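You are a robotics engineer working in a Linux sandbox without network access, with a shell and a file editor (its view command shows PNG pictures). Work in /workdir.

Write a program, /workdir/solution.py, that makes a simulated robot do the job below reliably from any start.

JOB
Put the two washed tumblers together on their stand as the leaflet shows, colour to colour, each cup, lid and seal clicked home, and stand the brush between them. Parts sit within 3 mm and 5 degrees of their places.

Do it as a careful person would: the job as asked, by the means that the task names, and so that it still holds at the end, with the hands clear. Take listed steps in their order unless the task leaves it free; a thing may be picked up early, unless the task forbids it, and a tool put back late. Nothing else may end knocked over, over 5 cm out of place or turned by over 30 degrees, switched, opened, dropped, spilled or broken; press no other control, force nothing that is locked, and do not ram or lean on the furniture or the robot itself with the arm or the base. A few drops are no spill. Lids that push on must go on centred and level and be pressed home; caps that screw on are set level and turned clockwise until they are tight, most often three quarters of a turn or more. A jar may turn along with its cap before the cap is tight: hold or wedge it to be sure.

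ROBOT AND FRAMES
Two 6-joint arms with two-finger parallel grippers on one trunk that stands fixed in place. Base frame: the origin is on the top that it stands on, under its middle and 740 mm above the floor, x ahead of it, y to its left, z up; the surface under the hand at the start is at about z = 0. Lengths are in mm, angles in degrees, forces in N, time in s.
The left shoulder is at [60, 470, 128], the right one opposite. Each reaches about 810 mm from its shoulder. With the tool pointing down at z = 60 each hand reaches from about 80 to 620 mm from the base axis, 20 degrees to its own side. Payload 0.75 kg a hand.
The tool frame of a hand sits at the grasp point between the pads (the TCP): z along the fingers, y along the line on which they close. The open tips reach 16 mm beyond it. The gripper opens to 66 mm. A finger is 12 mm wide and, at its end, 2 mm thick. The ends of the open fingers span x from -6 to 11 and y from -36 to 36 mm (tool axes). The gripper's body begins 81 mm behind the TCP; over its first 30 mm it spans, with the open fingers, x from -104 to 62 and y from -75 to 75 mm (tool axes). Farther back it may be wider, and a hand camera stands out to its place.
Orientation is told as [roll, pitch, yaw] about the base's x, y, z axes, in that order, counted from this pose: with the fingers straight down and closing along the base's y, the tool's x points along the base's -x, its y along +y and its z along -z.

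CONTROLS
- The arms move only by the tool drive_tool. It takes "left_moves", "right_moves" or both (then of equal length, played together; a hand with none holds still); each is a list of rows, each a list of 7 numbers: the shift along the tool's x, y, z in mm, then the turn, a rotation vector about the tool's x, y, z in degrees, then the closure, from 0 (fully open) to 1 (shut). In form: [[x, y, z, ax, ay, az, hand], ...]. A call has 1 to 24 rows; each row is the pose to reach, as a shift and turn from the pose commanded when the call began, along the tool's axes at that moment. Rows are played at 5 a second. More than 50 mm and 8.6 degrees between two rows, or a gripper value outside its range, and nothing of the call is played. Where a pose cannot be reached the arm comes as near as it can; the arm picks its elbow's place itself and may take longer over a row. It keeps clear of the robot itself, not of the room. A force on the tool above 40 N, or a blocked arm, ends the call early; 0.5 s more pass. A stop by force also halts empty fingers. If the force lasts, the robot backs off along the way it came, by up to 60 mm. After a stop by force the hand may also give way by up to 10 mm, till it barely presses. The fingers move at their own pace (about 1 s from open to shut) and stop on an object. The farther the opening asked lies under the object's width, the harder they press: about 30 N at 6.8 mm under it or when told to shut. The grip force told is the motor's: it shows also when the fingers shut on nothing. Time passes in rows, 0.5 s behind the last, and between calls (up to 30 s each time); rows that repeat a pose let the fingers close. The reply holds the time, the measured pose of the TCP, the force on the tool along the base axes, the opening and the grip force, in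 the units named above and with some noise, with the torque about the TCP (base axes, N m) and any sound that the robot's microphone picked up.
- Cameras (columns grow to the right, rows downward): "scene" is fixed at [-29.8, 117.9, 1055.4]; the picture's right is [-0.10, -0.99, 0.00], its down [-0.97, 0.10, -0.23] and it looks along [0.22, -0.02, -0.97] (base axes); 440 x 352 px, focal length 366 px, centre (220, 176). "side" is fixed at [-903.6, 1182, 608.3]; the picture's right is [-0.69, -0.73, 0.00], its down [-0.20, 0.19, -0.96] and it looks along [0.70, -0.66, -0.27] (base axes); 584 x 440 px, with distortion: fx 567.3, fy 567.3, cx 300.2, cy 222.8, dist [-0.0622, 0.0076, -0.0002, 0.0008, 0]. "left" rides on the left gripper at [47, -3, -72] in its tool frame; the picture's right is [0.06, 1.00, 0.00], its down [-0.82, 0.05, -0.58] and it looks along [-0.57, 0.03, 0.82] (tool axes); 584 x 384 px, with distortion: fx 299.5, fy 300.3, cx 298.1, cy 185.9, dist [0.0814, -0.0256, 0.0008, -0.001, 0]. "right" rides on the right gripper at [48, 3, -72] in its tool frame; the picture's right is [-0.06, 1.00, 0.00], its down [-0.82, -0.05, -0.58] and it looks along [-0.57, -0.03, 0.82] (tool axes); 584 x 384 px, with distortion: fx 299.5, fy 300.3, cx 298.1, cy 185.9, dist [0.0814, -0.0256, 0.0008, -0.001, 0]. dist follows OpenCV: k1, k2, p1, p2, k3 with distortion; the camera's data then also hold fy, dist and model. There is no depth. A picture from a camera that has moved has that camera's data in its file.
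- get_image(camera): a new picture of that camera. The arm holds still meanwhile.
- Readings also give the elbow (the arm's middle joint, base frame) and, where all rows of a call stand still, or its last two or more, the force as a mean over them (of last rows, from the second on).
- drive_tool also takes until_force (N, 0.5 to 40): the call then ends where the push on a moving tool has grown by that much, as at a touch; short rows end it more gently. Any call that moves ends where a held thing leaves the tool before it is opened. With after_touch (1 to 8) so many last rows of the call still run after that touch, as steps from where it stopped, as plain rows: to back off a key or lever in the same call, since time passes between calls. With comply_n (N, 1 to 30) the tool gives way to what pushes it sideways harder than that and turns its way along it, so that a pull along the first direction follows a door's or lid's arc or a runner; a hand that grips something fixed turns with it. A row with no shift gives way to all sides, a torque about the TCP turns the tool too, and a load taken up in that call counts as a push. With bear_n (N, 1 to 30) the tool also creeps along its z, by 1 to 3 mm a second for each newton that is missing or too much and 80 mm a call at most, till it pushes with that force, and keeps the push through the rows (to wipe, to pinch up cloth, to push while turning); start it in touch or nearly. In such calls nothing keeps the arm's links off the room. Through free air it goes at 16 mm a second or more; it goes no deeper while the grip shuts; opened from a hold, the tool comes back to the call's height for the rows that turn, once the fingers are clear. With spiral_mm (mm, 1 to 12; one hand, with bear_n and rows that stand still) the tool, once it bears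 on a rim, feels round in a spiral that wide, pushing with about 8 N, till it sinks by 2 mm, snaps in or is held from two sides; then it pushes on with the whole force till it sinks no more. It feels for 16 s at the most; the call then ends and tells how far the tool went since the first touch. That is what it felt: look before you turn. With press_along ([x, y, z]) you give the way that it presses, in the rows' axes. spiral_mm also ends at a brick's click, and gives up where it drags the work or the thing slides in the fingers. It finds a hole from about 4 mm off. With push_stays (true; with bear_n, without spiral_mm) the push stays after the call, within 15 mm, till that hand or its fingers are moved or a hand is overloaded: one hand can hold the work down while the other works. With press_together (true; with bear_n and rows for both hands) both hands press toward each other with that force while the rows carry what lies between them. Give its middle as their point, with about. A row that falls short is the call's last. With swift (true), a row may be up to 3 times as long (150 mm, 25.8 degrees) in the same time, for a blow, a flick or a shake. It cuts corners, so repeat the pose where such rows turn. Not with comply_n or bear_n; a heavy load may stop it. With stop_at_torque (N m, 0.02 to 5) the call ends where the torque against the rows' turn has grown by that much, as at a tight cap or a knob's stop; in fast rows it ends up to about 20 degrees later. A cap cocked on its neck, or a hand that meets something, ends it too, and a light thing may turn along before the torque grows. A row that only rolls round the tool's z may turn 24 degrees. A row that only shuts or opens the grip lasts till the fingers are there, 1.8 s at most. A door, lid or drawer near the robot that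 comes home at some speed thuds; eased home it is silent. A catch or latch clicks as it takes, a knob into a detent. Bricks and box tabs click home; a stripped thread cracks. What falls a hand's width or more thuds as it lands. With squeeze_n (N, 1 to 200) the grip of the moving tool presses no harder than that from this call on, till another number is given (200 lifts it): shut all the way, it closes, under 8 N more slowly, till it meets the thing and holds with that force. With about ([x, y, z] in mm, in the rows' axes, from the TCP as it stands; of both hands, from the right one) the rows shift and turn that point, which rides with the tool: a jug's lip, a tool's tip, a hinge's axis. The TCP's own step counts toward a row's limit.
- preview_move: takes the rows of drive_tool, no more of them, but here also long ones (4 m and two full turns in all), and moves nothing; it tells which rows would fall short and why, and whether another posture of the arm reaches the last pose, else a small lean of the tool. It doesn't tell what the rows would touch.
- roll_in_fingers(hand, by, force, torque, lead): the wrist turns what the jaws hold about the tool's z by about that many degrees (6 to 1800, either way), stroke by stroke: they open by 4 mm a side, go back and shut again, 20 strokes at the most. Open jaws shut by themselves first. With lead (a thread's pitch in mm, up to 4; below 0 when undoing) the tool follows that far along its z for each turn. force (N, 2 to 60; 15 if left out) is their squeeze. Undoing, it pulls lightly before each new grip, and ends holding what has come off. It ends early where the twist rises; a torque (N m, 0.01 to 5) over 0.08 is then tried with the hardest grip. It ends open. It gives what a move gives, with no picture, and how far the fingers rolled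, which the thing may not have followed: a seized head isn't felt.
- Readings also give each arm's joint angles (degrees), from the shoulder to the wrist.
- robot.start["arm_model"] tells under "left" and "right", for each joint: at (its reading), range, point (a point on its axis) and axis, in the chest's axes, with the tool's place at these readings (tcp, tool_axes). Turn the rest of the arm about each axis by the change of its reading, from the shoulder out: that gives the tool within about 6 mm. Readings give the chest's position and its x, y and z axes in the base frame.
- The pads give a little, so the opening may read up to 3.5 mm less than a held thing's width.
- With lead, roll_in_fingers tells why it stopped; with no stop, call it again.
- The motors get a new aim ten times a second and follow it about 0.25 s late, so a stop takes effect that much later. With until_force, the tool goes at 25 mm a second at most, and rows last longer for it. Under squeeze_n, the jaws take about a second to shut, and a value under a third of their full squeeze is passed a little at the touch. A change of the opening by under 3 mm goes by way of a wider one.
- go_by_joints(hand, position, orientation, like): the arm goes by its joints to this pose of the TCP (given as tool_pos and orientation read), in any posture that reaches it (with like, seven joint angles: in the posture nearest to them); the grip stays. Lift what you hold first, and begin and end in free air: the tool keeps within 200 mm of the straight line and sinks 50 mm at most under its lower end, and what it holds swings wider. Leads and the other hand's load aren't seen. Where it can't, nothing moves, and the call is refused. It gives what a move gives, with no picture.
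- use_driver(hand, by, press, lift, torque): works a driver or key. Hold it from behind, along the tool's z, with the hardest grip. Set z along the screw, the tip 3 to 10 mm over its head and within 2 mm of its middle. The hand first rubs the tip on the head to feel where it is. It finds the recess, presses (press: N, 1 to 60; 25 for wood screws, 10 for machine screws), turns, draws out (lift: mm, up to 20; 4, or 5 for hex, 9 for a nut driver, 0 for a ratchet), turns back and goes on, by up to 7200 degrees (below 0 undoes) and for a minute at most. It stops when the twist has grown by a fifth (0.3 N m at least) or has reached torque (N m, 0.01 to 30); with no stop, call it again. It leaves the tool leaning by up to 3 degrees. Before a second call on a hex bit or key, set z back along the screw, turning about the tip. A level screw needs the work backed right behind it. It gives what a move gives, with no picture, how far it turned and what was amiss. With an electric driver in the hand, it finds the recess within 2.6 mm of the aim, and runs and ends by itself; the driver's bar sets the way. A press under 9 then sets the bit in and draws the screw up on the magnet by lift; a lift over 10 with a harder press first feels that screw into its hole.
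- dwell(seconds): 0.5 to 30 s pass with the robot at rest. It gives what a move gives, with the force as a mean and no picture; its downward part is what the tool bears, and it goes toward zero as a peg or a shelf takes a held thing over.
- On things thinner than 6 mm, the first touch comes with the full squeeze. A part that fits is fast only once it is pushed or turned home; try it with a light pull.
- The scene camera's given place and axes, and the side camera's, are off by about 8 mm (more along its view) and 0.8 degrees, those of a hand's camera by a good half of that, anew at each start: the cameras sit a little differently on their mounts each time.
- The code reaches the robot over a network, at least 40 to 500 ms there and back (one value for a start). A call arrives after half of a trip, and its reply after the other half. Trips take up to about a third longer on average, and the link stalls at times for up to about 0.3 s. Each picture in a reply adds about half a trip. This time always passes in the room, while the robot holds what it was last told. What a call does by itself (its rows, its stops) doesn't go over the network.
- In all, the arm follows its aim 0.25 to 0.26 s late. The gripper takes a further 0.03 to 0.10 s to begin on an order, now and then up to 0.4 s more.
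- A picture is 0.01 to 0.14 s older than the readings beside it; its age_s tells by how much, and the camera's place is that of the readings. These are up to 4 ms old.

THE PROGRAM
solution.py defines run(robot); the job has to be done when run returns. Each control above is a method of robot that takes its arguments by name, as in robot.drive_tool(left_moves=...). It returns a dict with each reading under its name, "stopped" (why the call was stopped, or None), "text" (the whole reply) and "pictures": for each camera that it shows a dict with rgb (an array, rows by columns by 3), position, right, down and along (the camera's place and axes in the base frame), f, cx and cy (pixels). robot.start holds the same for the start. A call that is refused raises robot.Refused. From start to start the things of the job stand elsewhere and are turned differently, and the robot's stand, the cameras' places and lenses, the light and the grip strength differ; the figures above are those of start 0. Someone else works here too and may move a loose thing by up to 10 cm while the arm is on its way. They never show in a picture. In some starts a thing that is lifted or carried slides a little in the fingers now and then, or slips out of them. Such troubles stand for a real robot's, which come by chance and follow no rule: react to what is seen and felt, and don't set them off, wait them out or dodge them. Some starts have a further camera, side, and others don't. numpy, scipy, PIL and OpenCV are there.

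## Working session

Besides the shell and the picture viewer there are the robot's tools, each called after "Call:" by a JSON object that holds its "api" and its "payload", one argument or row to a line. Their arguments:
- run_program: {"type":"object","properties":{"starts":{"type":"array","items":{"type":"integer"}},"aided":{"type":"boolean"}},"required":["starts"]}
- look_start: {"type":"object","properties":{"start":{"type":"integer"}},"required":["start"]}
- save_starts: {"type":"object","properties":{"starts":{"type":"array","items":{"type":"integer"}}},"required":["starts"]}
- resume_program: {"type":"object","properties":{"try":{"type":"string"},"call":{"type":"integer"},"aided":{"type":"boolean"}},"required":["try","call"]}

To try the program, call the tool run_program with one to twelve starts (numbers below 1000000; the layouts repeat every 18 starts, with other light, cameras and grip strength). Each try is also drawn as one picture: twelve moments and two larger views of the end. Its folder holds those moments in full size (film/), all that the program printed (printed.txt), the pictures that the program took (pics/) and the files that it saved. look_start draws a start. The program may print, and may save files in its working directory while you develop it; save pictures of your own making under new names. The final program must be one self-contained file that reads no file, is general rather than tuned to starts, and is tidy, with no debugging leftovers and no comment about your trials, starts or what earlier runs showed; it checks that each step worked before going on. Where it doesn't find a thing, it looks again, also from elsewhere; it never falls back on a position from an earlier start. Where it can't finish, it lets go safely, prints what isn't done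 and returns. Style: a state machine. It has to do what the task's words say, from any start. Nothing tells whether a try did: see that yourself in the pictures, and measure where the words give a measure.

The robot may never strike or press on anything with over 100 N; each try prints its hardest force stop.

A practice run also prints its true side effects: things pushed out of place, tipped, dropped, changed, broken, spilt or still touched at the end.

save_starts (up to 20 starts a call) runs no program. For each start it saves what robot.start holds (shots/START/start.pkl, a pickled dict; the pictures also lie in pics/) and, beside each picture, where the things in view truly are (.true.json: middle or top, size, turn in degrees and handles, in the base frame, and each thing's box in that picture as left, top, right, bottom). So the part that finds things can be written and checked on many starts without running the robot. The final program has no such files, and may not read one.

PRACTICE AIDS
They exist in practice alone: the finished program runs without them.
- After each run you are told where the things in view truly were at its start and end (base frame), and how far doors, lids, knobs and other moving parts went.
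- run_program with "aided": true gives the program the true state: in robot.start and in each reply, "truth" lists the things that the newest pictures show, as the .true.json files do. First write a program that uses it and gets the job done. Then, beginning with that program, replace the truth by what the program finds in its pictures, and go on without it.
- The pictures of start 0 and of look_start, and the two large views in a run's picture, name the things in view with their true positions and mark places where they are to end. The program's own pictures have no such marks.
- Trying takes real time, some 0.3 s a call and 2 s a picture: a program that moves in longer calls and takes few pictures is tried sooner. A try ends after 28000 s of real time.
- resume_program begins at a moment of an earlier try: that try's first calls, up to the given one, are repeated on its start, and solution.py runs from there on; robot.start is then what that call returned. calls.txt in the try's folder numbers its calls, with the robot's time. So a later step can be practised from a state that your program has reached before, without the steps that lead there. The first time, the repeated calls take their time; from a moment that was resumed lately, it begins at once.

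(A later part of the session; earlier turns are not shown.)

```bash
cd /workdir && cat src/f_scene.py
```

```text
# ------------------------------------------------------------------- scene

RODS = ('straw', 'brush')
ROD_HEIGHT = 15.                    # about how high a rod lies, on its rest or beside it
SURE, FOUND, KEPT = .78, .66, .5    # scores that leave no doubt, and that a new and a tracked thing must reach


def clusters(points, radius, most):
    """Middles of the densest groups of table points."""
    middles = []
    while len(points) > 5 and len(middles) < most:
        near = np.linalg.norm(points[:, None] - points, axis=2) < radius
        group = near[near.sum(1).argmax()]
        middles.append(points[group].mean(0))
        points = points[np.linalg.norm(points - middles[-1], axis=1) > radius]
    return middles


def streaks(points, most):
    """Both ends of the longest thin streaks among table points."""
    found = []
    while len(points) > 15 and len(found) < most:
        angles = np.radians(np.arange(0, 180, 2))
        across = points[:, :2] @ [-np.sin(angles), np.cos(angles)]
        gap = np.abs(across[::len(points) // 40 + 1, None] - across)
        near = (gap < 5) & (np.linalg.norm(points[::len(points) // 40 + 1, None] - points, axis=2) < 180)[..., None]
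        merit = near.sum(1) - ((gap > 8) & (gap < 16)).sum(1)
        seed, angle = np.unravel_index(merit.argmax(), merit.shape)
        line = np.flatnonzero(near[seed, :, angle])
        along = points[line, :2] @ [np.cos(angles[angle]), np.sin(angles[angle])]
        run = max(np.split(line[np.argsort(along)], np.flatnonzero(np.diff(np.sort(along)) > 25) + 1), key=len)
        streak, points = points[run], np.delete(points, run, 0)
        direction = np.linalg.svd(streak - streak.mean(0), full_matrices=False)[2][0]
        ends = np.percentile((streak - streak.mean(0)) @ direction, [1, 99])
        if np.ptp(ends) > 45:
            found.append(streak.mean(0) + ends[:, None] * direction)
    return found


class Leaflet:
    """The leaflet stands facing the robot like a tent; it is lighter than what lies before and beside it."""
    BACK, HALF, HEIGHT = 96., 210., 265.
    PLACES = np.mgrid[280:680:6, -280:281:12, :1].reshape(3, -1).T
    YAWS = range(-12, 13, 3)

    def __init__(self):
        self.merit, self.frame = np.zeros((len(self.YAWS), len(self.PLACES))), None

    def weigh(self, picture, view):
        foot = [[(4, y, 12), (-12, y, 0)] for y in range(-195, 196, 30)]
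        sides = [[(z * self.BACK / self.HEIGHT, side * (self.HALF - inset), z) for inset in (10, -14)]
                 for side in (1, -1) for z in (25, 60, 95)]
        maps = np.array([np.log(cv2.GaussianBlur(picture.light, (0, 0), 1)), view.mask == 0])
        for merit, yaw in zip(self.merit, self.YAWS):
            pairs = np.array(foot + sides) @ turn(2, yaw).T + self.PLACES[:, None, None]
            pixels = picture.lens.project(apply(inverse(view.camera), pairs))
            light, shown = (picture.lens.lookup(maps, layer, pixels) for layer in (0, 1))
            merit += (np.clip(light[..., 0] - light[..., 1] - .1, -.3, .3) * shown.min(2)).sum(1)
        if self.merit.max() > 1.5:
            yaw, place = np.nonzero(self.merit > .95 * self.merit.max())
            self.frame = pose(self.PLACES[place].mean(0), turn(2, np.array(self.YAWS)[yaw].mean()))

    def face(self, foot=(-12, 0)):
        corners = np.array([(foot[0], self.HALF + 12, foot[1]), (self.BACK, self.HALF + 12, self.HEIGHT)])
        return apply(self.frame, np.vstack([corners, corners * [1, -1, 1]]))

    def distance(self, points):
        x, y, z = apply(inverse(self.frame), points).T
        before = (z * self.BACK - x * self.HEIGHT) / np.hypot(self.BACK, self.HEIGHT)
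        return np.max([before - 5, np.abs(y) - self.HALF - 12, z - self.HEIGHT], 0)


@dataclass
class Shot:
    """A hand's picture, both arms' readings at that moment, and the things confirmed in it so far."""
    arm: Arm
    data: dict
    readings: dict
    seen: set


class Scene:
    """Finds the things in the hands' pictures and keeps track of them."""

    def __init__(self, link):
        self.link, self.belief = link, Belief()
        self.arms = link.arms = {side: Arm(link, side, self.belief) for side in SHOULDER}
        self.stand = Thing(self.belief, 'stand', '', stand_shape())
        self.leaflet, self.rest = Leaflet(), []
        self.parts = {(kind, colour): Thing(self.belief, kind, colour, part_shape(kind, colour))
                      for kind in ('boot', 'cup', 'lid', 'seal', 'straw', 'brush')
                      for colour in (('',) if kind == 'brush' else COLOURS)}
        self.things = [self.stand, *self.parts.values()]

    def present(self):
        return [thing for thing in self.things if not thing.lost()]

    def other(self, arm):
        return self.arms['left' if arm.side == 'right' else 'right']

    def view(self, arm, frame=None, other_frame=None, without=None):
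        """The view of the arm's camera as of the last shot studied, or with the hands at the given frames."""
        other = self.other(arm)
        if frame is None:
            frame, other_frame = arm.frame(arm.flange.q), other.frame(other.flange.q)
        return View(arm.lens, arm.camera_at(frame), arm.blocks(frame)[:4] + other.blocks(other_frame),
                    [thing for thing in self.present() if thing is not without])

    def shoot(self, arm, data=None):
        data = data or self.link.call('get_image', camera=arm.side)['pictures'][arm.side]
        other = self.other(arm)
        return Shot(arm, data, {arm: arm.sharpened(camera_pose(data) @ inverse(arm.mount)), other: other.q}, set())

    def recall(self, shot):
        for arm, q in shot.readings.items():
            arm.flange.moved_to(q)
        return Picture(shot.data)

    def look(self, arm):
        """Takes a picture and updates all from it. Returns the fits of the things that it confirms."""
        return self.study(self.shoot(arm), self.things)

    def study(self, shot, wanted, least=KEPT):
        """Tracks the known things that the shot has not yet confirmed, and searches it for the wanted ones."""
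        arm, picture = shot.arm, self.recall(shot)
        if arm.width > arm.OPEN - .3 and arm.fingers not in shot.seen:
            self.calibrate(arm, picture)
        eye, fits = arm.camera.frame()[:3, 3], {}
        for thing in sorted((t for t in self.things if t.known and not (t.stray and t.missed) and t not in shot.seen),
                            key=lambda t: (t is not self.stand, np.linalg.norm(t.middle() - eye))):
            fits[thing] = self.track(arm, picture, thing, least)
        for group in ([self.stand], self.parts.values()):
            sought = [thing for thing in group if thing in wanted and thing.lost() and not thing.stray]
            fits.update(self.discover(arm, picture, sought, least))
        fits = {thing: fit for thing, fit in fits.items() if fit}
        shot.seen.update([arm.fingers], fits)
        return fits

    def find_leaflet(self, shots):
        self.leaflet = Leaflet()
        for shot in shots:
            self.leaflet.weigh(self.recall(shot), self.view(shot.arm))

    def survey(self, shots):
        """Studies shots of a scene at rest, the surest things first, since these settle the arms' errors."""
        for wanted, least in (([self.stand], SURE), (self.things, SURE), (self.things, KEPT)):
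            self.find_leaflet(shots)
            for shot in shots:
                self.study(shot, wanted, least)
        for thing in self.things:
            thing.missed &= sum(thing in shot.seen for shot in shots) < 2
        self.rest = self.rest_bars(*(self.parts['straw', colour] for colour in COLOURS))

    @staticmethod
    def rest_bars(one, other):
        """Points along the two bars of the rest, across which the straws lie side by side."""
        apart = other.middle() - one.middle()
        if one.lost() or other.lost() or np.linalg.norm(apart) > 110:
            return []
        return [one.middle() + apart * share + one.frame()[:3, 2] * end
                for share in np.linspace(-.2, 1.2, 12) for end in (-40, 40)]

    def fit(self, arm, picture, view, thing, frame, extra=0.):
        jacobian = self.jacobian(arm, thing, frame)
        return Fit(picture, view, thing, frame, jacobian @ self.belief.cov @ jacobian.T + extra)

    @staticmethod
    def jacobian(arm, thing, frame):
        """How the thing steps before the camera with each of the estimated errors."""
        return adjoint(inverse(frame)) @ (thing.jacobian() - arm.camera.jacobian())

    def accept(self, arm, fit):
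        self.belief.update(self.jacobian(arm, fit.thing, fit.frame), fit)

    def calibrate(self, arm, picture):
        """The open fingers tell where the camera sits on the hand."""
        view = View(arm.lens, arm.camera.frame(), [], [])
        fit = self.fit(arm, picture, view, arm.fingers, arm.fingers.frame()).solve()
        if fit.score > KEPT:
            self.accept(arm, fit)

    def track(self, arm, picture, thing, least):
        view = self.view(arm)
        fit = self.fit(arm, picture, view, thing, thing.frame())
        size = fit.scale * min(thing.shape.radius, 30)
        if not fit.usable or fit.shown < .2 or size < 2.2:
            return None
        fit = fit.solve()
        if fit.score < .7 and not thing.fast:
            shaken = thing.spread(self.freedom(thing))
            second = max((self.fit(arm, picture, view, thing, frame, shaken).solve() for frame in self.swings(thing)),
                         key=lambda fit: fit.score * (fit.shown > .35))
            if second.score > max(fit.score + .15, FOUND) and second.shown > .35:
                if np.linalg.norm(second.pixels(second.points) - fit.pixels(second.points), axis=1).mean() > 1.8:
                    thing.loosen(shaken)
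                    thing.local = thing.local @ inverse(thing.frame()) @ second.frame
                    fit = second
                else:
                    fit.score = second.score
        if KEPT < fit.score < SURE and self.mistaken(arm, picture, fit):
            thing.known = False
        elif fit.score > least:
            self.accept(arm, fit)
            thing.missed = False
            return fit
        elif fit.shown > .5 and fit.scale > .75 and (fit.score < .3 or fit.paint < .4):
            thing.missed = True
        return None

    def mistaken(self, arm, picture, fit):
        """Whether what was taken for a part on the table looks more like another part of its colour."""
        thing = fit.thing
        if not thing.loose() or thing.stray or thing.kind in RODS or fit.shown < .5:
            return False
        view, at = self.view(arm, without=thing), apply(fit.result(), thing.shape.middle)
        rivals = [self.parts[kind, thing.colour] for kind in ('boot', 'cup', 'lid', 'seal') if kind != thing.kind]
        fits = (self.guess(arm, picture, view, rival, self.resting(rival, at, 0, 0), .6).solve() for rival in rivals)
        return any(other.score > fit.score + .12 and other.shown > .5 for other in fits)

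    @staticmethod
    def room_to_be(thing, shift, twist, propped=False):
        """Deviations of a thing on the table, or propped on something. A rod may lie on its rest or beside it."""
        lift, tilt = (10, 9) if propped else (6, 2) if thing.kind in RODS else (.3, .1)
        return np.array([shift, shift, lift, tilt, tilt, max(twist, tilt)])

    def lose(self, thing):
        """The thing is gone from where it was last, and may have fallen."""
        for arm in self.arms.values():
            arm.flange.moved_to(arm.q)
        thing.put(None, self.resting(thing, thing.middle(), 0, RESTS[thing.kind][0]), self.room_to_be(thing, 10, 5))
        thing.missed = thing.stray = True

    def freedom(self, thing):
        """How far a thing may have shifted unnoticed."""
        if thing.parent is None:
            return self.room_to_be(thing, 8, 5)
        return (4, 1, 4, 3, 8, 3) if thing.held() else (4, 4, 1.5, 2, 2, 0)

    @staticmethod
    def swings(thing):
        """Poses to seek a thing from: one in the fingers may have swung between the pads."""
        return [thing.frame() @ thing.pivot @ pose(rotation=turn(1, angle)) @ inverse(thing.pivot)
                for angle in ((0, -14, 14, -28, 28) if thing.held() else (0,))]

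    def discover(self, arm, picture, wanted, least):
        """Searches the picture for things whose place is not known."""
        found = {}
        candidates = [fit for thing in wanted for fit in self.candidates(arm, picture, thing)]
        for fit in sorted(candidates, key=lambda fit: -fit.score):
            thing, good = fit.thing, fit.score > max(least, FOUND)
            if good and thing not in found and self.complete(fit) and self.room_for(thing, fit.result()):
                thing.put(None, self.levelled(fit), self.room_to_be(thing, 25, 8))
                found[thing] = self.track(arm, picture, thing, KEPT)
                thing.missed = not found[thing]
        return found

    def explained(self, arm, wanted):
        """The pixels in which a thing is not to be sought. A stray may lie on things of another colour."""
        view, alike = self.view(arm, without=wanted), set('t' if wanted.colour == 'teal' else 'op')
        for thing, frame in view.placed:
            for piece in thing.shape.pieces:
                if not wanted.stray or isinstance(piece, Turned) and set(piece.paints) & alike:
                    arm.lens.cover(view.mask, apply(inverse(view.camera) @ frame, piece.hull), 3)
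        if self.leaflet.frame is not None:
            face = self.leaflet.face((9, 25)) if wanted.stray else self.leaflet.face()
            arm.lens.cover(view.mask, apply(inverse(view.camera), face), 3)
        return view.mask

    def candidates(self, arm, picture, thing, perches=()):
        """The best fits of a thing where its paint is unexplained; of a stray also propped, and on the perches."""
        view, explained, found = self.view(arm, without=thing), self.explained(arm, thing), []
        for propped in (False, True)[:1 + thing.stray]:
            fits = [self.guess(arm, picture, view, thing, frame, 1., propped)
                    for frame in self.guesses(picture, view, thing, explained, propped, list(perches) * propped)]
            fits = sorted((fit for fit in fits if fit.usable and fit.shown > .3), key=lambda fit: -fit.search(.3))
            for fit in fits[:3 + 3 * thing.stray + 4 * propped]:
                again = self.guess(arm, picture, view, thing, fit.refine().result(), .3 + .2 * propped, propped).solve()
                found.append(max(fit, again, key=lambda fit: fit.score))
        return sorted(found, key=lambda fit: -fit.score)

    def guess(self, arm, picture, view, thing, frame, freedom, propped=False):
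        """A fit that starts from a rough place."""
        cov = self.camera_doubt(arm, frame) + self.leeway(thing, frame, propped) * freedom ** 2
        return Fit(picture, view, thing, frame, cov, propped)

    def camera_doubt(self, arm, frame):
        """The covariance of the step that the camera's errors seem to give a thing with this pose."""
        camera = adjoint(inverse(frame)) @ arm.camera.jacobian()
        return camera @ self.belief.cov @ camera.T

    def leeway(self, thing, frame, propped):
        """The covariance of the step from a rough pose."""
        free = adjoint(inverse(frame) @ pose(apply(frame, thing.shape.middle))) * self.room_to_be(thing, 12, 6, propped)
        return free @ free.T

    def complete(self, fit):
        """Whether enough of a new thing shows to tell what and where it is: its paints, and of a rod an end."""
        if fit.thing is self.stand:
            return fit.shown > .5 and fit.paints_seen == 3
        if fit.thing.kind in RODS:
            return fit.shown > .4 and max(fit.ends(), default=0) > .5
        return fit.shown > .6 and fit.paints_seen == 1

    def room_for(self, thing, frame):
        middle = apply(frame, thing.shape.middle)
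        if thing is self.stand:
            return True
        if not self.stand.lost() and (np.abs(apply(inverse(self.stand.frame()), middle)[:2]) < BOARD).all():
            return False
        return all(np.linalg.norm((other.middle() - middle)[:2]) > 20 for other in self.present() if other is not thing)

    @staticmethod
    def resting(thing, at, yaw, tilt):
        """The pose of a thing that rests on the table with its middle over a point."""
        rotation, middle = turn(2, yaw) @ turn(1, tilt), thing.shape.middle
        height = ROD_HEIGHT if thing.kind in RODS else -((thing.shape.hull - middle) @ rotation[2]).min()
        return pose(np.r_[at[:2], middle[2] if tilt == 0 else height] - rotation @ middle, rotation)

    def levelled(self, fit):
        """The resting pose that looks most like the fit from its camera."""
        thing, frame, eye = fit.thing, fit.result(), fit.view.camera[:3, 3]
        tilt = min(RESTS[thing.kind], key=lambda tilt: abs(tilt - angle_between(frame[:3, 2], UP)))
        yaw = bearing(frame[:3, 2 if tilt % 180 else 0])
        sight = apply(frame, thing.shape.middle) - eye
        height = apply(self.resting(thing, eye, yaw, tilt), thing.shape.middle)[2]
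        return self.resting(thing, eye + sight * (height - eye[2]) / sight[2], yaw, tilt)

    def guesses(self, picture, view, thing, explained, propped, perches):
        def painted(paint, height):
            rows, columns = np.nonzero((picture.paints[PAINTS.index(paint)] > .6) & (explained == 0))
            if len(rows) < 20:
                return np.zeros((0, 3))
            rays = picture.lens.rays(np.c_[columns, rows][::len(rows) // 3000 + 1]) @ view.camera[:3, :3].T
            rays = rays[unit(rays)[:, 2] < -.3]
            points = view.camera[:3, 3] + rays * (height - view.camera[2, 3]) / rays[:, 2:]
            points = points[(np.abs(points[:, :2] - [330, 0]) < [400, 720]).all(1)]
            return points[::len(points) // 600 + 1]

        if thing.kind == 'stand':
            return [pose(at - turn(2, yaw) @ RING_AT[colour] - 8 * UP, turn(2, yaw)) for colour in COLOURS
                    for at in clusters(painted(colour[0], BOARD_TOP + 8), 55, 4) for yaw in range(0, 360, 15)
                    if self.wood_beside(picture, view, at, turn(2, yaw) @ RING_AT[colour])]
        if thing.kind in RODS:
            paint, beyond = paint_of(thing.kind, thing.colour), thing.shape.pieces[0].height - thing.shape.middle[2]
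            return [self.resting(thing, b - unit(b - a) * beyond, bearing(b - a), 90)
                    for ends in streaks(painted(paint, ROD_HEIGHT), 4) for a, b in (ends, ends[::-1])]

        def sites(height):
            return clusters(painted(paint_of(thing.kind, thing.colour), height), 1.3 * thing.shape.reach, 5) + perches

        if propped:
            tilts = (0, 360), (25, 60), (50, 36), (75, 30), (105, 30), (130, 36), (155, 60), (180, 360)
            return [pose(at, turn(2, yaw) @ turn(1, tilt)) @ pose(-thing.shape.middle)
                    for at in sites(thing.shape.radius + 4) for tilt, step in tilts for yaw in range(0, 360, step)]
        return [self.resting(thing, at, yaw, tilt) for tilt in (RESTS[thing.kind] if thing.stray else (0,))
                for at in sites(thing.shape.radius if tilt % 180 else thing.shape.middle[2])
                for yaw in range(0, 360, 24 if tilt % 180 else 360)]

    @staticmethod
    def wood_beside(picture, view, ring, offset):
        points = ring - (offset * np.array([[0], [.8], [1], [1.2], [2]]) * [1, 1, 0])
        pixels = picture.lens.project(apply(inverse(view.camera), points))
        return picture.lens.lookup(picture.paints, PAINTS.index('w'), pixels).mean() > .5


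@dataclass
class Lead:
    """A pose that a fallen part may have, its covariance, and how well and in how many shots it is borne out."""
    frame: np.ndarray
    cov: np.ndarray
    propped: bool
    support: float = 0.
    clear: int = 0


class Hunt:
    """Weighs every pose that some shot suggests for a fallen part against all the shots."""
    VISITS, STRONG = 3, 45

    def __init__(self, scene, part, seat):
        self.scene, self.part = scene, part
        self.shots, self.visits = [], []
        self.leads = [Lead(seat, scene.leeway(part, seat, True) * .15 ** 2, False)]
        tops = [apply(thing.frame(), UP * (thing.shape.height + min(part.shape.radius, part.shape.middle[2])))
                for thing in scene.present() if thing is not part and thing.kind not in RODS]
        near = [top for top in tops if np.linalg.norm((top - part.middle())[:2]) < 120]
        self.perches = [top for top in near
                        if not any(other[2] > top[2] and np.hypot(*(other - top)[:2]) < 9 for other in near)]
        part.missed = True

    def middle(self, lead):
        return apply(lead.frame, self.part.shape.middle)

    def add(self, shot):
        scene, part, arm, fresh = self.scene, self.part, shot.arm, []
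        if any(old.arm is arm and np.allclose(old.readings[arm], shot.readings[arm], atol=2) for old in self.shots):
            return
        scene.study(shot, ())
        self.weigh(self.leads, shot)
        self.shots.append(shot)
        for fit in scene.candidates(arm, scene.recall(shot), part, self.perches):
            frame = fit.result() if fit.propped else scene.levelled(fit)
            lead = Lead(frame, scene.leeway(part, frame, fit.propped) * .5 ** 2, fit.propped)
            if fit.score > FOUND and not any(self.alike(lead, other) for other in self.leads + fresh):
                fresh.append(lead)
        for old in self.shots[::-1]:
            self.weigh(fresh, old)
        self.leads = sorted(self.leads + fresh, key=lambda lead: -lead.support)

    def alike(self, one, other):
        return (one.propped == other.propped and np.linalg.norm(self.middle(one) - self.middle(other)) < 5
                and angle_between(one.frame[:3, 2], other.frame[:3, 2]) < 10)

    def weigh(self, leads, shot):
        """Each edge found speaks for a lead, each one missing against it. A propped pose fits more easily."""
        picture, view = self.scene.recall(shot), self.scene.view(shot.arm, without=self.part)
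        for lead in (lead for lead in leads if lead.support > -60):
            cov = lead.cov + self.scene.camera_doubt(shot.arm, lead.frame)
            fit = Fit(picture, view, self.part, lead.frame, cov).solve()
            lead.support += len(fit.points) * fit.usable * (max(fit.score, .2) - .6 - .05 * lead.propped)
            if fit.usable and fit.score > KEPT and fit.shown > .2:
                gain = lead.cov @ np.linalg.inv(np.eye(6) + fit.information @ fit.cov)
                lead.frame = lead.frame @ step_pose(gain @ fit.evidence)
                lead.cov = lead.cov - gain @ fit.information @ lead.cov
                lead.clear += fit.score > FOUND and fit.shown > .3

    def possible(self, lead):
        """Whether the part is neither sunk into the table, the board or the leaflet, nor one with another part."""
        scene, part, middle = self.scene, self.part, self.middle(lead)
        hull = apply(lead.frame, part.shape.hull)
        on_board = (np.abs(apply(inverse(scene.stand.frame()), hull)[:, :2]) < BOARD - 5).all(1)
        behind = scene.leaflet.frame is not None and scene.leaflet.distance(middle[None])[0] < 0
        return (hull[:, 2] > BOARD_TOP * on_board - 5).all() and not behind and all(
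            np.linalg.norm(other.middle() - middle) > 12 for other in scene.present() if other.colour == part.colour)

    def sights(self, place):
        """The directions in which a place has been looked at from close by."""
        return [target - eye for target, eye in self.visits if np.linalg.norm(target - place) < 40]

    def visited(self, lead):
        return len(self.sights(self.middle(lead))) >= self.VISITS

    def best(self):
        """The likeliest lead that is either borne out or still to be looked at."""
        return next((lead for lead in self.leads
                     if lead.support > 0 and self.possible(lead) and (lead.clear > 1 or not self.visited(lead))), None)

    def suppose(self, lead):
        """Takes the part to be there for the time being, so that the hands keep clear of it."""
        self.part.put(None, lead.frame, self.scene.room_to_be(self.part, 8, 4, lead.propped))
        self.part.missed = True

    def adopt(self, lead):
        scene, part = self.scene, self.part
        self.suppose(lead)
        for shot in self.shots[-2 * self.VISITS:]:
            scene.track(shot.arm, scene.recall(shot), part, KEPT)
        part.missed = False
```

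```bash
cd /workdir && cat src/g_plan.py
```

```text
# ---------------------------------------------------------------- planning

@dataclass
class Handling:
    """How a kind of part is taken and where it goes."""
    support: str        # the kind that it goes into
    seat: float         # its height on that support
    entry: float        # how deep it goes in
    tips: float         # height of the fingertips on the part when it goes in
    widths: dict        # its width there, and at other heights where it can be taken just to move it
    opening: float
    play: float         # how far it may sit off its place
    press: float = 0.   # force that makes it click, if it clicks


HANDLING = {
    'boot': Handling('stand', 0., 12.4, 17, {17: 59}, 66., .55),
    'cup': Handling('boot', 4.3, 25.7, 84, {84: 58, 50: 55, 20: 50}, 66., .6, 21.),
    'lid': Handling('cup', 96.35, 8.65, 12, {12: 59}, 66., .9, 27.),
    'seal': Handling('lid', 14.05, 7.85, 11.5, {11.5: 27}, 46., .6, 18.),
    'straw': Handling('seal', -105.6, 124.6, 150, dict.fromkeys((150, 158, 120, 85, 50, 20, 3), 8), 28., 1.),
    'brush': Handling('stand', 0., 45.8, 152, dict.fromkeys((152, 162, 102, 78, 50, 20, 3), 8.5), 28., 1.),
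}
HOVER = 22.                         # gap over a part or a seat at which the hand looks once more
FIXED = [(0, 0, 45, 1000)] + [(*at[:2], 85, 170) for at in SHOULDER.values()]       # mast and arm bases
FINGERTIP = hand_blocks(0)[0][:4]
WALLS = np.array([690., 615.])      # how far the room is free ahead and to the sides


def end_over(part, frame):
    return frame @ pose(UP * part.shape.height, turn(1, 180))


def awkwardness(q):
    """Joints near their limits, a twisted wrist and a stretched arm all make for coarse work."""
    if q is None:
        return np.inf
    return 40 / (joint_margin(q) + 2) + abs(q[3]) / 40 + abs(q[5]) / 60 + max(0, 45 - q[2]) / 3


@dataclass
class Plan:
    """A grip on a part, told as if the part stood upright, and where the part is taken with it."""
    cost: float
    arm: Arm
    lean: float
    tips: float
    reversed: bool = False      # a straw is taken by its other end
    heading: float = 0.         # the fingers close across it
    spot: np.ndarray = None     # the part's pose on the table, if it is to be set down there first
    roll: float = 0.            # about a lying part's axis, away from what is beside it
    tight: bool = False         # the fingers open no more than they must
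    graze: float = 0.           # how far the hand may come into the margins round things

    def opening(self, part):
        handling = HANDLING[part.kind]
        return min(handling.opening, handling.widths[self.tips] + 9 if self.tight else Arm.OPEN)

    def hand_on(self, frame, heading):
        """The fingers' frame on a part with this pose."""
        axis, lean = frame[:3, 2], np.radians(self.lean)
        ahead = unit(np.cross(turn(2, heading)[:, 1], axis))
        pad = self.tips + 4.8 * np.cos(lean) + 5 * abs(np.sin(lean))
        facing = pose(frame[:3, 3], np.c_[ahead, np.cross(axis, ahead), axis])
        hand = facing @ pose(UP * pad, leaning(self.roll, self.lean)) @ pose(-PAD)
        return raised(hand, max(0, 1.5 - apply(hand, FINGERTIP)[:, 2].min()))

    def suits(self, shape):
        """Whether the body of the hand stays clear of the part itself."""
        points = hand_points(0)[0]
        body = apply(self.hand_on(pose(UP * 100), 0), points[points[:, 2] < -60])
        return cylinder_gaps(body, np.array([(0, 0, 100, *UP, shape.radius, shape.height)])).min() > 2


def cheapest(plans):
    return min((plan for plan in plans if np.isfinite(plan.cost)), key=lambda plan: plan.cost, default=None)


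def cylinder_gaps(points, cylinders):
    """Distances of points from cylinders, each a row of foot, axis, radius and height."""
    foot, axis, (radius, height) = cylinders[:, :3], cylinders[:, 3:6], cylinders[:, 6:].T
    along = points @ axis.T - (foot * axis).sum(1)
    beside = np.sqrt(np.abs(cdist(points, foot, 'sqeuclidean') - along ** 2)) - radius
    beyond = np.maximum(along - height, -along)
    return np.where((beside > 0) & (beyond > 0), np.hypot(beside, beyond), np.maximum(beside, beyond))


class Room:
    """The things as simple solids, for keeping a hand and its load clear of them."""

    def __init__(self, scene, without=(), other=None):
        posts = FIXED + [(x, y, 7, ROD_HEIGHT + 4) for x, y, _ in scene.rest]
        rows = [(x, y, -50, *UP, radius, top + 50) for x, y, radius, top in posts]
        for thing in scene.things:
            if thing.known and thing not in without and not thing.held():
                frame = thing.frame()
                rows += [(*apply(frame, piece.at), *frame[:3, 2], piece.radius + 2 * thing.loose(), piece.height)
                         for piece in thing.shape.pieces if isinstance(piece, Turned)]
        self.cylinders, self.leaflet = np.array(rows, float), scene.leaflet
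        self.to_board = inverse(scene.stand.frame()) if scene.stand.known else None
        self.capsules = [] if other is None else self.arm_capsules(*other)

    @staticmethod
    def arm_capsules(arm, q):
        frame, elbow = arm.frame(q), elbow_at(arm.side, q)
        wrist = apply(frame, (0, 0, -200))
        hand = [((0, 0, -200), (0, 0, -20), 50), ((0, -50, -85), (0, 50, -85), 45), ((40, 0, -90), (-80, 0, -105), 42)]
        return [(SHOULDER[arm.side], elbow, 55), (elbow, wrist, 55)] + [(*apply(frame, (a, b)), r) for a, b, r in hand]

    def distance(self, points):
        """How far the points are from anything but the table."""
        middle = points.mean(0, keepdims=True)
        near = cylinder_gaps(middle, self.cylinders)[0] < np.linalg.norm(points - middle, axis=1).max() + 50
        gaps = [cylinder_gaps(points, self.cylinders[near]).min(1, initial=200), (WALLS - np.abs(points[:, :2])).min(1)]
        if self.to_board is not None:
            gaps.append((np.abs(apply(self.to_board, points)) - [*BOARD, BOARD_TOP]).max(1))
        if self.leaflet.frame is not None:
            gaps.append(self.leaflet.distance(points))
        return np.min(gaps + [self.from_arm(points)], 0)

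    def from_arm(self, points):
        gaps = np.full(len(points), 200.)
        for a, b, radius in self.capsules:
            along = np.clip((points - a) @ (b - a) / ((b - a) @ (b - a)), 0, 1)
            gaps = np.minimum(gaps, np.linalg.norm(points - a - along[:, None] * (b - a), axis=1) - radius - 15)
        return gaps

    def gaps(self, arm, q, width, load=None):
        """Spare room of the arm at readings q: of the fingertips and load, and of all the rest."""
        points, berth = arm.body(q, width, load)
        spare = np.minimum(self.distance(points), points[:, 2]) - berth
        return spare[berth < 2].min(), spare[berth >= 2].min()


class Planner:
    def __init__(self, scene):
        self.scene = scene

    def support(self, part):
        kind = HANDLING[part.kind].support
        return self.scene.stand if kind == 'stand' else self.scene.parts[kind, part.colour]

    def seat(self, part):
        """Where the part belongs."""
        at = {'boot': RING_AT.get(part.colour), 'brush': TUBE_AT}.get(part.kind, UP * HANDLING[part.kind].seat)
        frame = self.support(part).frame()
        if part.kind == 'straw':
            return pose(apply(frame, UP * 10) + at - UP * 10)
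        return pose(apply(frame, at))

    def seated(self, part):
        return part.known and part.parent is self.support(part)

    def stack(self, part):
        """The part and what sits on it, but for a straw that stands out of it."""
        return [part] + [thing for thing in self.scene.things if thing.rests_on(part) and thing.kind not in RODS]

    def rise(self, part, frame, tips):
        """How far the hand rises from its grip to be clear of the part."""
        shift = frame @ inverse(part.frame())
        top = max(apply(shift @ thing.frame(), thing.shape.hull)[:, 2].max() for thing in self.stack(part))
        return HOVER + top - apply(frame, UP * tips)[2] + 8 * (frame[2, 2] < .8)

    def pick_pose(self, part):
        """A part that is to click is taken as it ought to sit, so that the fingers centre it."""
        return self.seat(part) if self.seated(part) and part.kind not in RODS else part.frame()

    @staticmethod
    def best_heading(room, part, grip, frame, rise):
        """The handiest heading at which the grip has room on the part and on the way up: its cost, and itself."""
        arm, width, ranked = grip.arm, grip.opening(part), []
        swings = np.arange(-180, 180, 15)
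        level = np.abs(np.sin(np.radians(swings))) * np.hypot(*frame[:2, 2]) < .1       # neither finger is the lower
        for heading in bearing(frame[:3, 2]) + swings[level]:
            hand = grip.hand_on(frame, heading)
            low = arm.solve(raised(hand, -3))
            high = None if low is None else arm.solve(raised(hand, rise))
            if high is not None:
                ranked.append(((awkwardness(low) + awkwardness(high)) / 2, heading, arm.solve(hand), high))
        best = np.inf, None
        for cost, heading, q, high in sorted(ranked, key=lambda option: option[0]):
            if cost < best[0] and q is not None:
                tips, body = np.add(room.gaps(arm, q, width), grip.graze)
                if tips > -1 and body > 0 and min(room.gaps(arm, high, width)) > 3:
                    best = min(best, (cost + 30 / (min(body, 25) + 3) - 1 + 3 * grip.graze / (tips + 3), heading))
        return best

    def grips(self, part, frame, tight=False, graze=0.):
        """The grips that suit a part with this pose. Those off its usual place only serve to move it."""
        handling, tilt = HANDLING[part.kind], 90 if part.kind in RODS else angle_between(frame[:3, 2], UP)
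        if tilt < 20:
            leans = [((lean / 18) ** 2, lean, handling.tips) for lean in (-20, -10, 0, 10, 20, 28, 35, 42)]
        else:
            leans = [((side < 0) + abs(lean - min(tilt, 55)) / 25, side * lean, at)
                     for side in (1, -1) for at in handling.widths
                     for lean in (5, 20, 30, 40, 55, *range(70, 141, 10), 160, 180) if abs(lean - tilt) < 54]
        rolls = (0, -12, 12, -22, 22, -35, 35) if tight and 20 < tilt < 160 else (0,)
        grips = [Plan(cost + (roll / 8) ** 2, arm, lean, at, roll=roll, tight=tight, graze=graze)
                 for arm in self.scene.arms.values() for cost, lean, at in leans for roll in rolls]
        return [grip for grip in grips if grip.suits(part.shape)]

    def reversals(self, part, frame, any_end):
        """Whether to take a straw by its other end. If it can be, the end that lies beside the bristles goes up."""
        brush = self.scene.parts['brush', '']
        if part.kind != 'straw' or frame[2, 2] > .8:
            return [False]
        if any_end:
            return [False, True]
        beside = brush.known and np.linalg.norm(brush.middle() - apply(frame, part.shape.middle)) < 75
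        return [beside and frame[:3, 2] @ brush.frame()[:3, 2] < 0]

    def picks(self, room, part, frame, any_end=False, **manner):
        """The ways to take the part, cheapest first."""
        found = []
        for other_end in self.reversals(part, frame, any_end):
            taken = end_over(part, frame) if other_end else frame
            for grip in self.grips(part, taken, **manner):
                cost, heading = self.best_heading(room, part, grip, taken, self.rise(part, taken, grip.tips))
                if heading is not None:
                    found.append(replace(grip, cost=grip.cost + cost, reversed=other_end, heading=heading))
        return sorted(found, key=lambda pick: pick.cost)

    def regrip(self, part, handy):
        """The best way to take hold of a part in its seat, preferably with the arm that is at hand."""
        picks = self.picks(Room(self.scene, self.stack(part)), part, self.pick_pose(part))
        return cheapest(replace(pick, cost=pick.cost - 4 * (pick.arm is handy))
                        for pick in picks if pick.tips == HANDLING[part.kind].tips)

    def plan(self, part, graze):
        """The best way to get the part to its seat: at once, or by way of free spots where it is taken anew.

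        At the last such spot it is stood upright; before that it may be laid on its side, to turn it or get at it.
        If no such way shows, it is at least brought out into the open.
        """
        room, handling = Room(self.scene, [part]), HANDLING[part.kind]

        @functools.cache
        def seating(arm, lean):
            grip = Plan(0, arm, lean, handling.tips)
            return self.best_heading(room, part, grip, self.seat(part), handling.entry + HOVER)[0]

        def way_from(frame, tilts, **manner):
            picks = self.picks(room, part, frame, **manner)
            best = cheapest(replace(pick, cost=pick.cost + seating(pick.arm, pick.lean))
                            for pick in picks if pick.tips == handling.tips)
            for index, tilt in enumerate(tilts):
                if picks and (best is None or best.cost > 13 and index == 0):
                    ways = self.relays(room, part, picks, tilt, lambda spot: way_from(spot, tilts[:index]))
                    best = cheapest(filter(None, [best, *ways]))
            return best

        def way_out():
            picks = self.picks(room, part, part.frame(), any_end=True, tight=True, graze=graze)
            return cheapest(plan for tilt in RESTS[part.kind] if picks
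                            for plan in self.relays(room, part, picks, tilt, lambda spot: picks[0]))

        tilts = [tilt for tilt in RESTS[part.kind] if tilt == 0 or 80 < tilt < 100]
        return (way_from(part.frame(), tilts, any_end=part.stray)
                or way_from(part.frame(), tilts, any_end=True, tight=True) or way_out())

    def relays(self, room, part, picks, tilt, way_on):
        """Yields a few plans that set the part down at a tilt, on a free spot from which there is a way on."""
        def ending_at(spot, pick):
            return replace(pick, cost=pick.cost + self.best_heading(room, part, pick, spot, HOVER + 15)[0], spot=spot)

        points = np.mgrid[140:501:30, -560:561:30, :1].reshape(3, -1).T
        free = np.minimum(room.distance(points + UP * 8) - (part.shape.reach if tilt % 180 else part.shape.radius), 50)
        for taker in self.scene.arms.values():
            strain = np.max([np.abs(np.linalg.norm(points - SHOULDER[arm.side], axis=1) - 400)
                             for arm in (picks[0].arm, taker)], 0)
            spots = [self.scene.resting(part, points[i], bearing(points[i] - SHOULDER[taker.side]) + yaw, tilt)
                     for i in np.argsort(strain - 3 * free)[:12] if free[i] > 15
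                     for yaw in ((0, 180, 60, -60, 120, -120) if tilt % 180 else (0,))]
            given = (cheapest(ending_at(spot, pick) for pick in picks[:8]) for spot in spots)
            onward = ((plan, way_on(plan.spot)) for plan in itertools.islice(filter(None, given), 10))
            plans = (replace(plan, cost=2 + tilt / 15 + plan.cost + way.cost) for plan, way in onward if way)
            yield from itertools.islice(plans, 1 if tilt else 3)

    def watch_post(self, arm, target, watched, busy=(), shunned=(), close=False):
        """The cost of the post where the arm best sees the (thing, frame) pairs, and the route to it.

        It is clear of the other arm's busy poses, and its sight runs in none of the shunned directions.
        """
        def sight_cost(eye):
            likeness = max([0] + [unit((target - eye)[:2]) @ unit(direction[:2]) for direction in shunned])
            return np.linalg.norm(eye - target) / 100 + 4 * likeness ** 2

        scene, other = self.scene, self.scene.other(arm)
        rooms = [Room(scene, other=(other, q)) for q in (other.q, *busy)]
        ranked = [(sight_cost(arm.camera.frame()[:3, 3]) - .5, arm.q)]
        for swing in (0, -20, 20, -40, 40, -60, 60):
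            heading = bearing(target - SHOULDER[arm.side]) + swing
            for distance in (170, 230, 290, 360, 440)[not close:]:
                for slope, aside in ((20, 30), (32, 28), (45, 20), (60, 17)):
                    eye = target - turn(2, heading) @ turn(1, slope) @ [distance, 0, 0]
                    q = arm.solve(pose(eye, leaning(heading, 90 - slope - aside)) @ pose(-arm.camera.local[:3, 3]))
                    if q is not None:
                        ranked.append((sight_cost(eye) + awkwardness(q) / 10 + abs(slope - 32) / 60, q))
        best = np.inf, None
        for cost, q in sorted(ranked, key=lambda option: option[0]):
            if cost >= best[0]:
                break
            if min(min(room.gaps(arm, q, arm.width)) for room in rooms) > 30:
                view = scene.view(arm, arm.frame(q), other.frame(busy[-1] if busy else None))
                cost += 5 * (1 - np.mean([view.edges(thing, frame)[3] for thing, frame in watched]))
                legs = None if cost >= best[0] else [] if q is arm.q else self.route(arm, q)
                if legs is not None:
                    best = cost, legs
        return best

    def route(self, arm, goal, thorough=False):
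        """Legs of joint readings that take the arm and its load clear of everything to the goal, or None."""
        room = Room(self.scene, other=(self.scene.other(arm), self.scene.other(arm).q))
        load = None
        if arm.held:
            shape = arm.held.shape
            axis = np.outer(np.linspace(0, shape.height, 14), UP)
            load = apply(arm.held.local, np.vstack([shape.hull, axis]))
        loose = [thing.shape.height for thing in self.scene.things if thing.parent is None and thing.kind not in RODS]
        floor = 0 if arm.held else max(loose) + 20

        def spare(q):
            return np.array([min(room.gaps(arm, q, arm.width, load)), arm.frame(q)[2, 3] - 16])

        ends = [(arm.frame(q)[:3, 3], spare(q)) for q in (arm.q, goal)]
        if ends[1][1][0] < 0:
            return None

        def free(q):
            at = arm.frame(q)[:3, 3]
            near_ends = [had - 4 + np.hypot(*(at - end)[:2]) * np.array([.25, .8]) for end, had in ends]
            return (spare(q) >= np.min([[22, floor]] + near_ends, 0)).all()

        def exits(q):
            frame = arm.frame(q)
            inward = unit((SHOULDER[arm.side] - frame[:3, 3]) * [1, 1, 0])
            return [arm.solve(pose(UP * up + inward * back) @ frame)
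                    for up, back in ((35, 0), (70, 0), (70, 40), (110, 0), (110, 80), (160, 0), (160, 120), (230, 160))]

        stops, random = [arm.q, goal], np.random.default_rng(0)
        detours = [arm.q + (goal - arm.q) * share + random.normal([0, -10, 0, 0, 0, 0], [20, 15, 20, 20, 25, 20])
                   for share in random.uniform(-.3, 1.3, 60).clip(0, 1)]
        for more in (exits(arm.q) + exits(goal), detours)[:2 if thorough else 1]:
            stops += [q for q in more if joint_margin(q) > 0 and free(q)]
            way = shortest_way(np.array(stops), free)
            if way:
                return [[q] for q in way]
        return None


def shortest_way(stops, free):
    """The joint readings to go by from the first stop to the second, with all between them free, or None."""
    length = np.abs((stops[:, None] - stops) * [8, 8, 6, 3, 3, 2]).max(2)
    cost, checked = length + 60, np.zeros(length.shape, bool)
    while True:
        before, way = dijkstra(cost, indices=0, return_predecessors=True)[1], [1]
        while way[-1] > 0:
            way.append(before[way[-1]])
        if way[-1] < 0:
            return None
        for a, b in zip(way, way[1:]):
            shares = sorted(np.linspace(0, 1, int(length[a, b] / 18) + 3)[1:-1], key=lambda share: abs(share - .5))
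            if not checked[a, b] and not all(free(stops[a] + (stops[b] - stops[a]) * share) for share in shares):
                cost[a, b] = cost[b, a] = 0
                break
            checked[a, b] = checked[b, a] = True
        else:
            return list(stops[way[-2::-1]])
```

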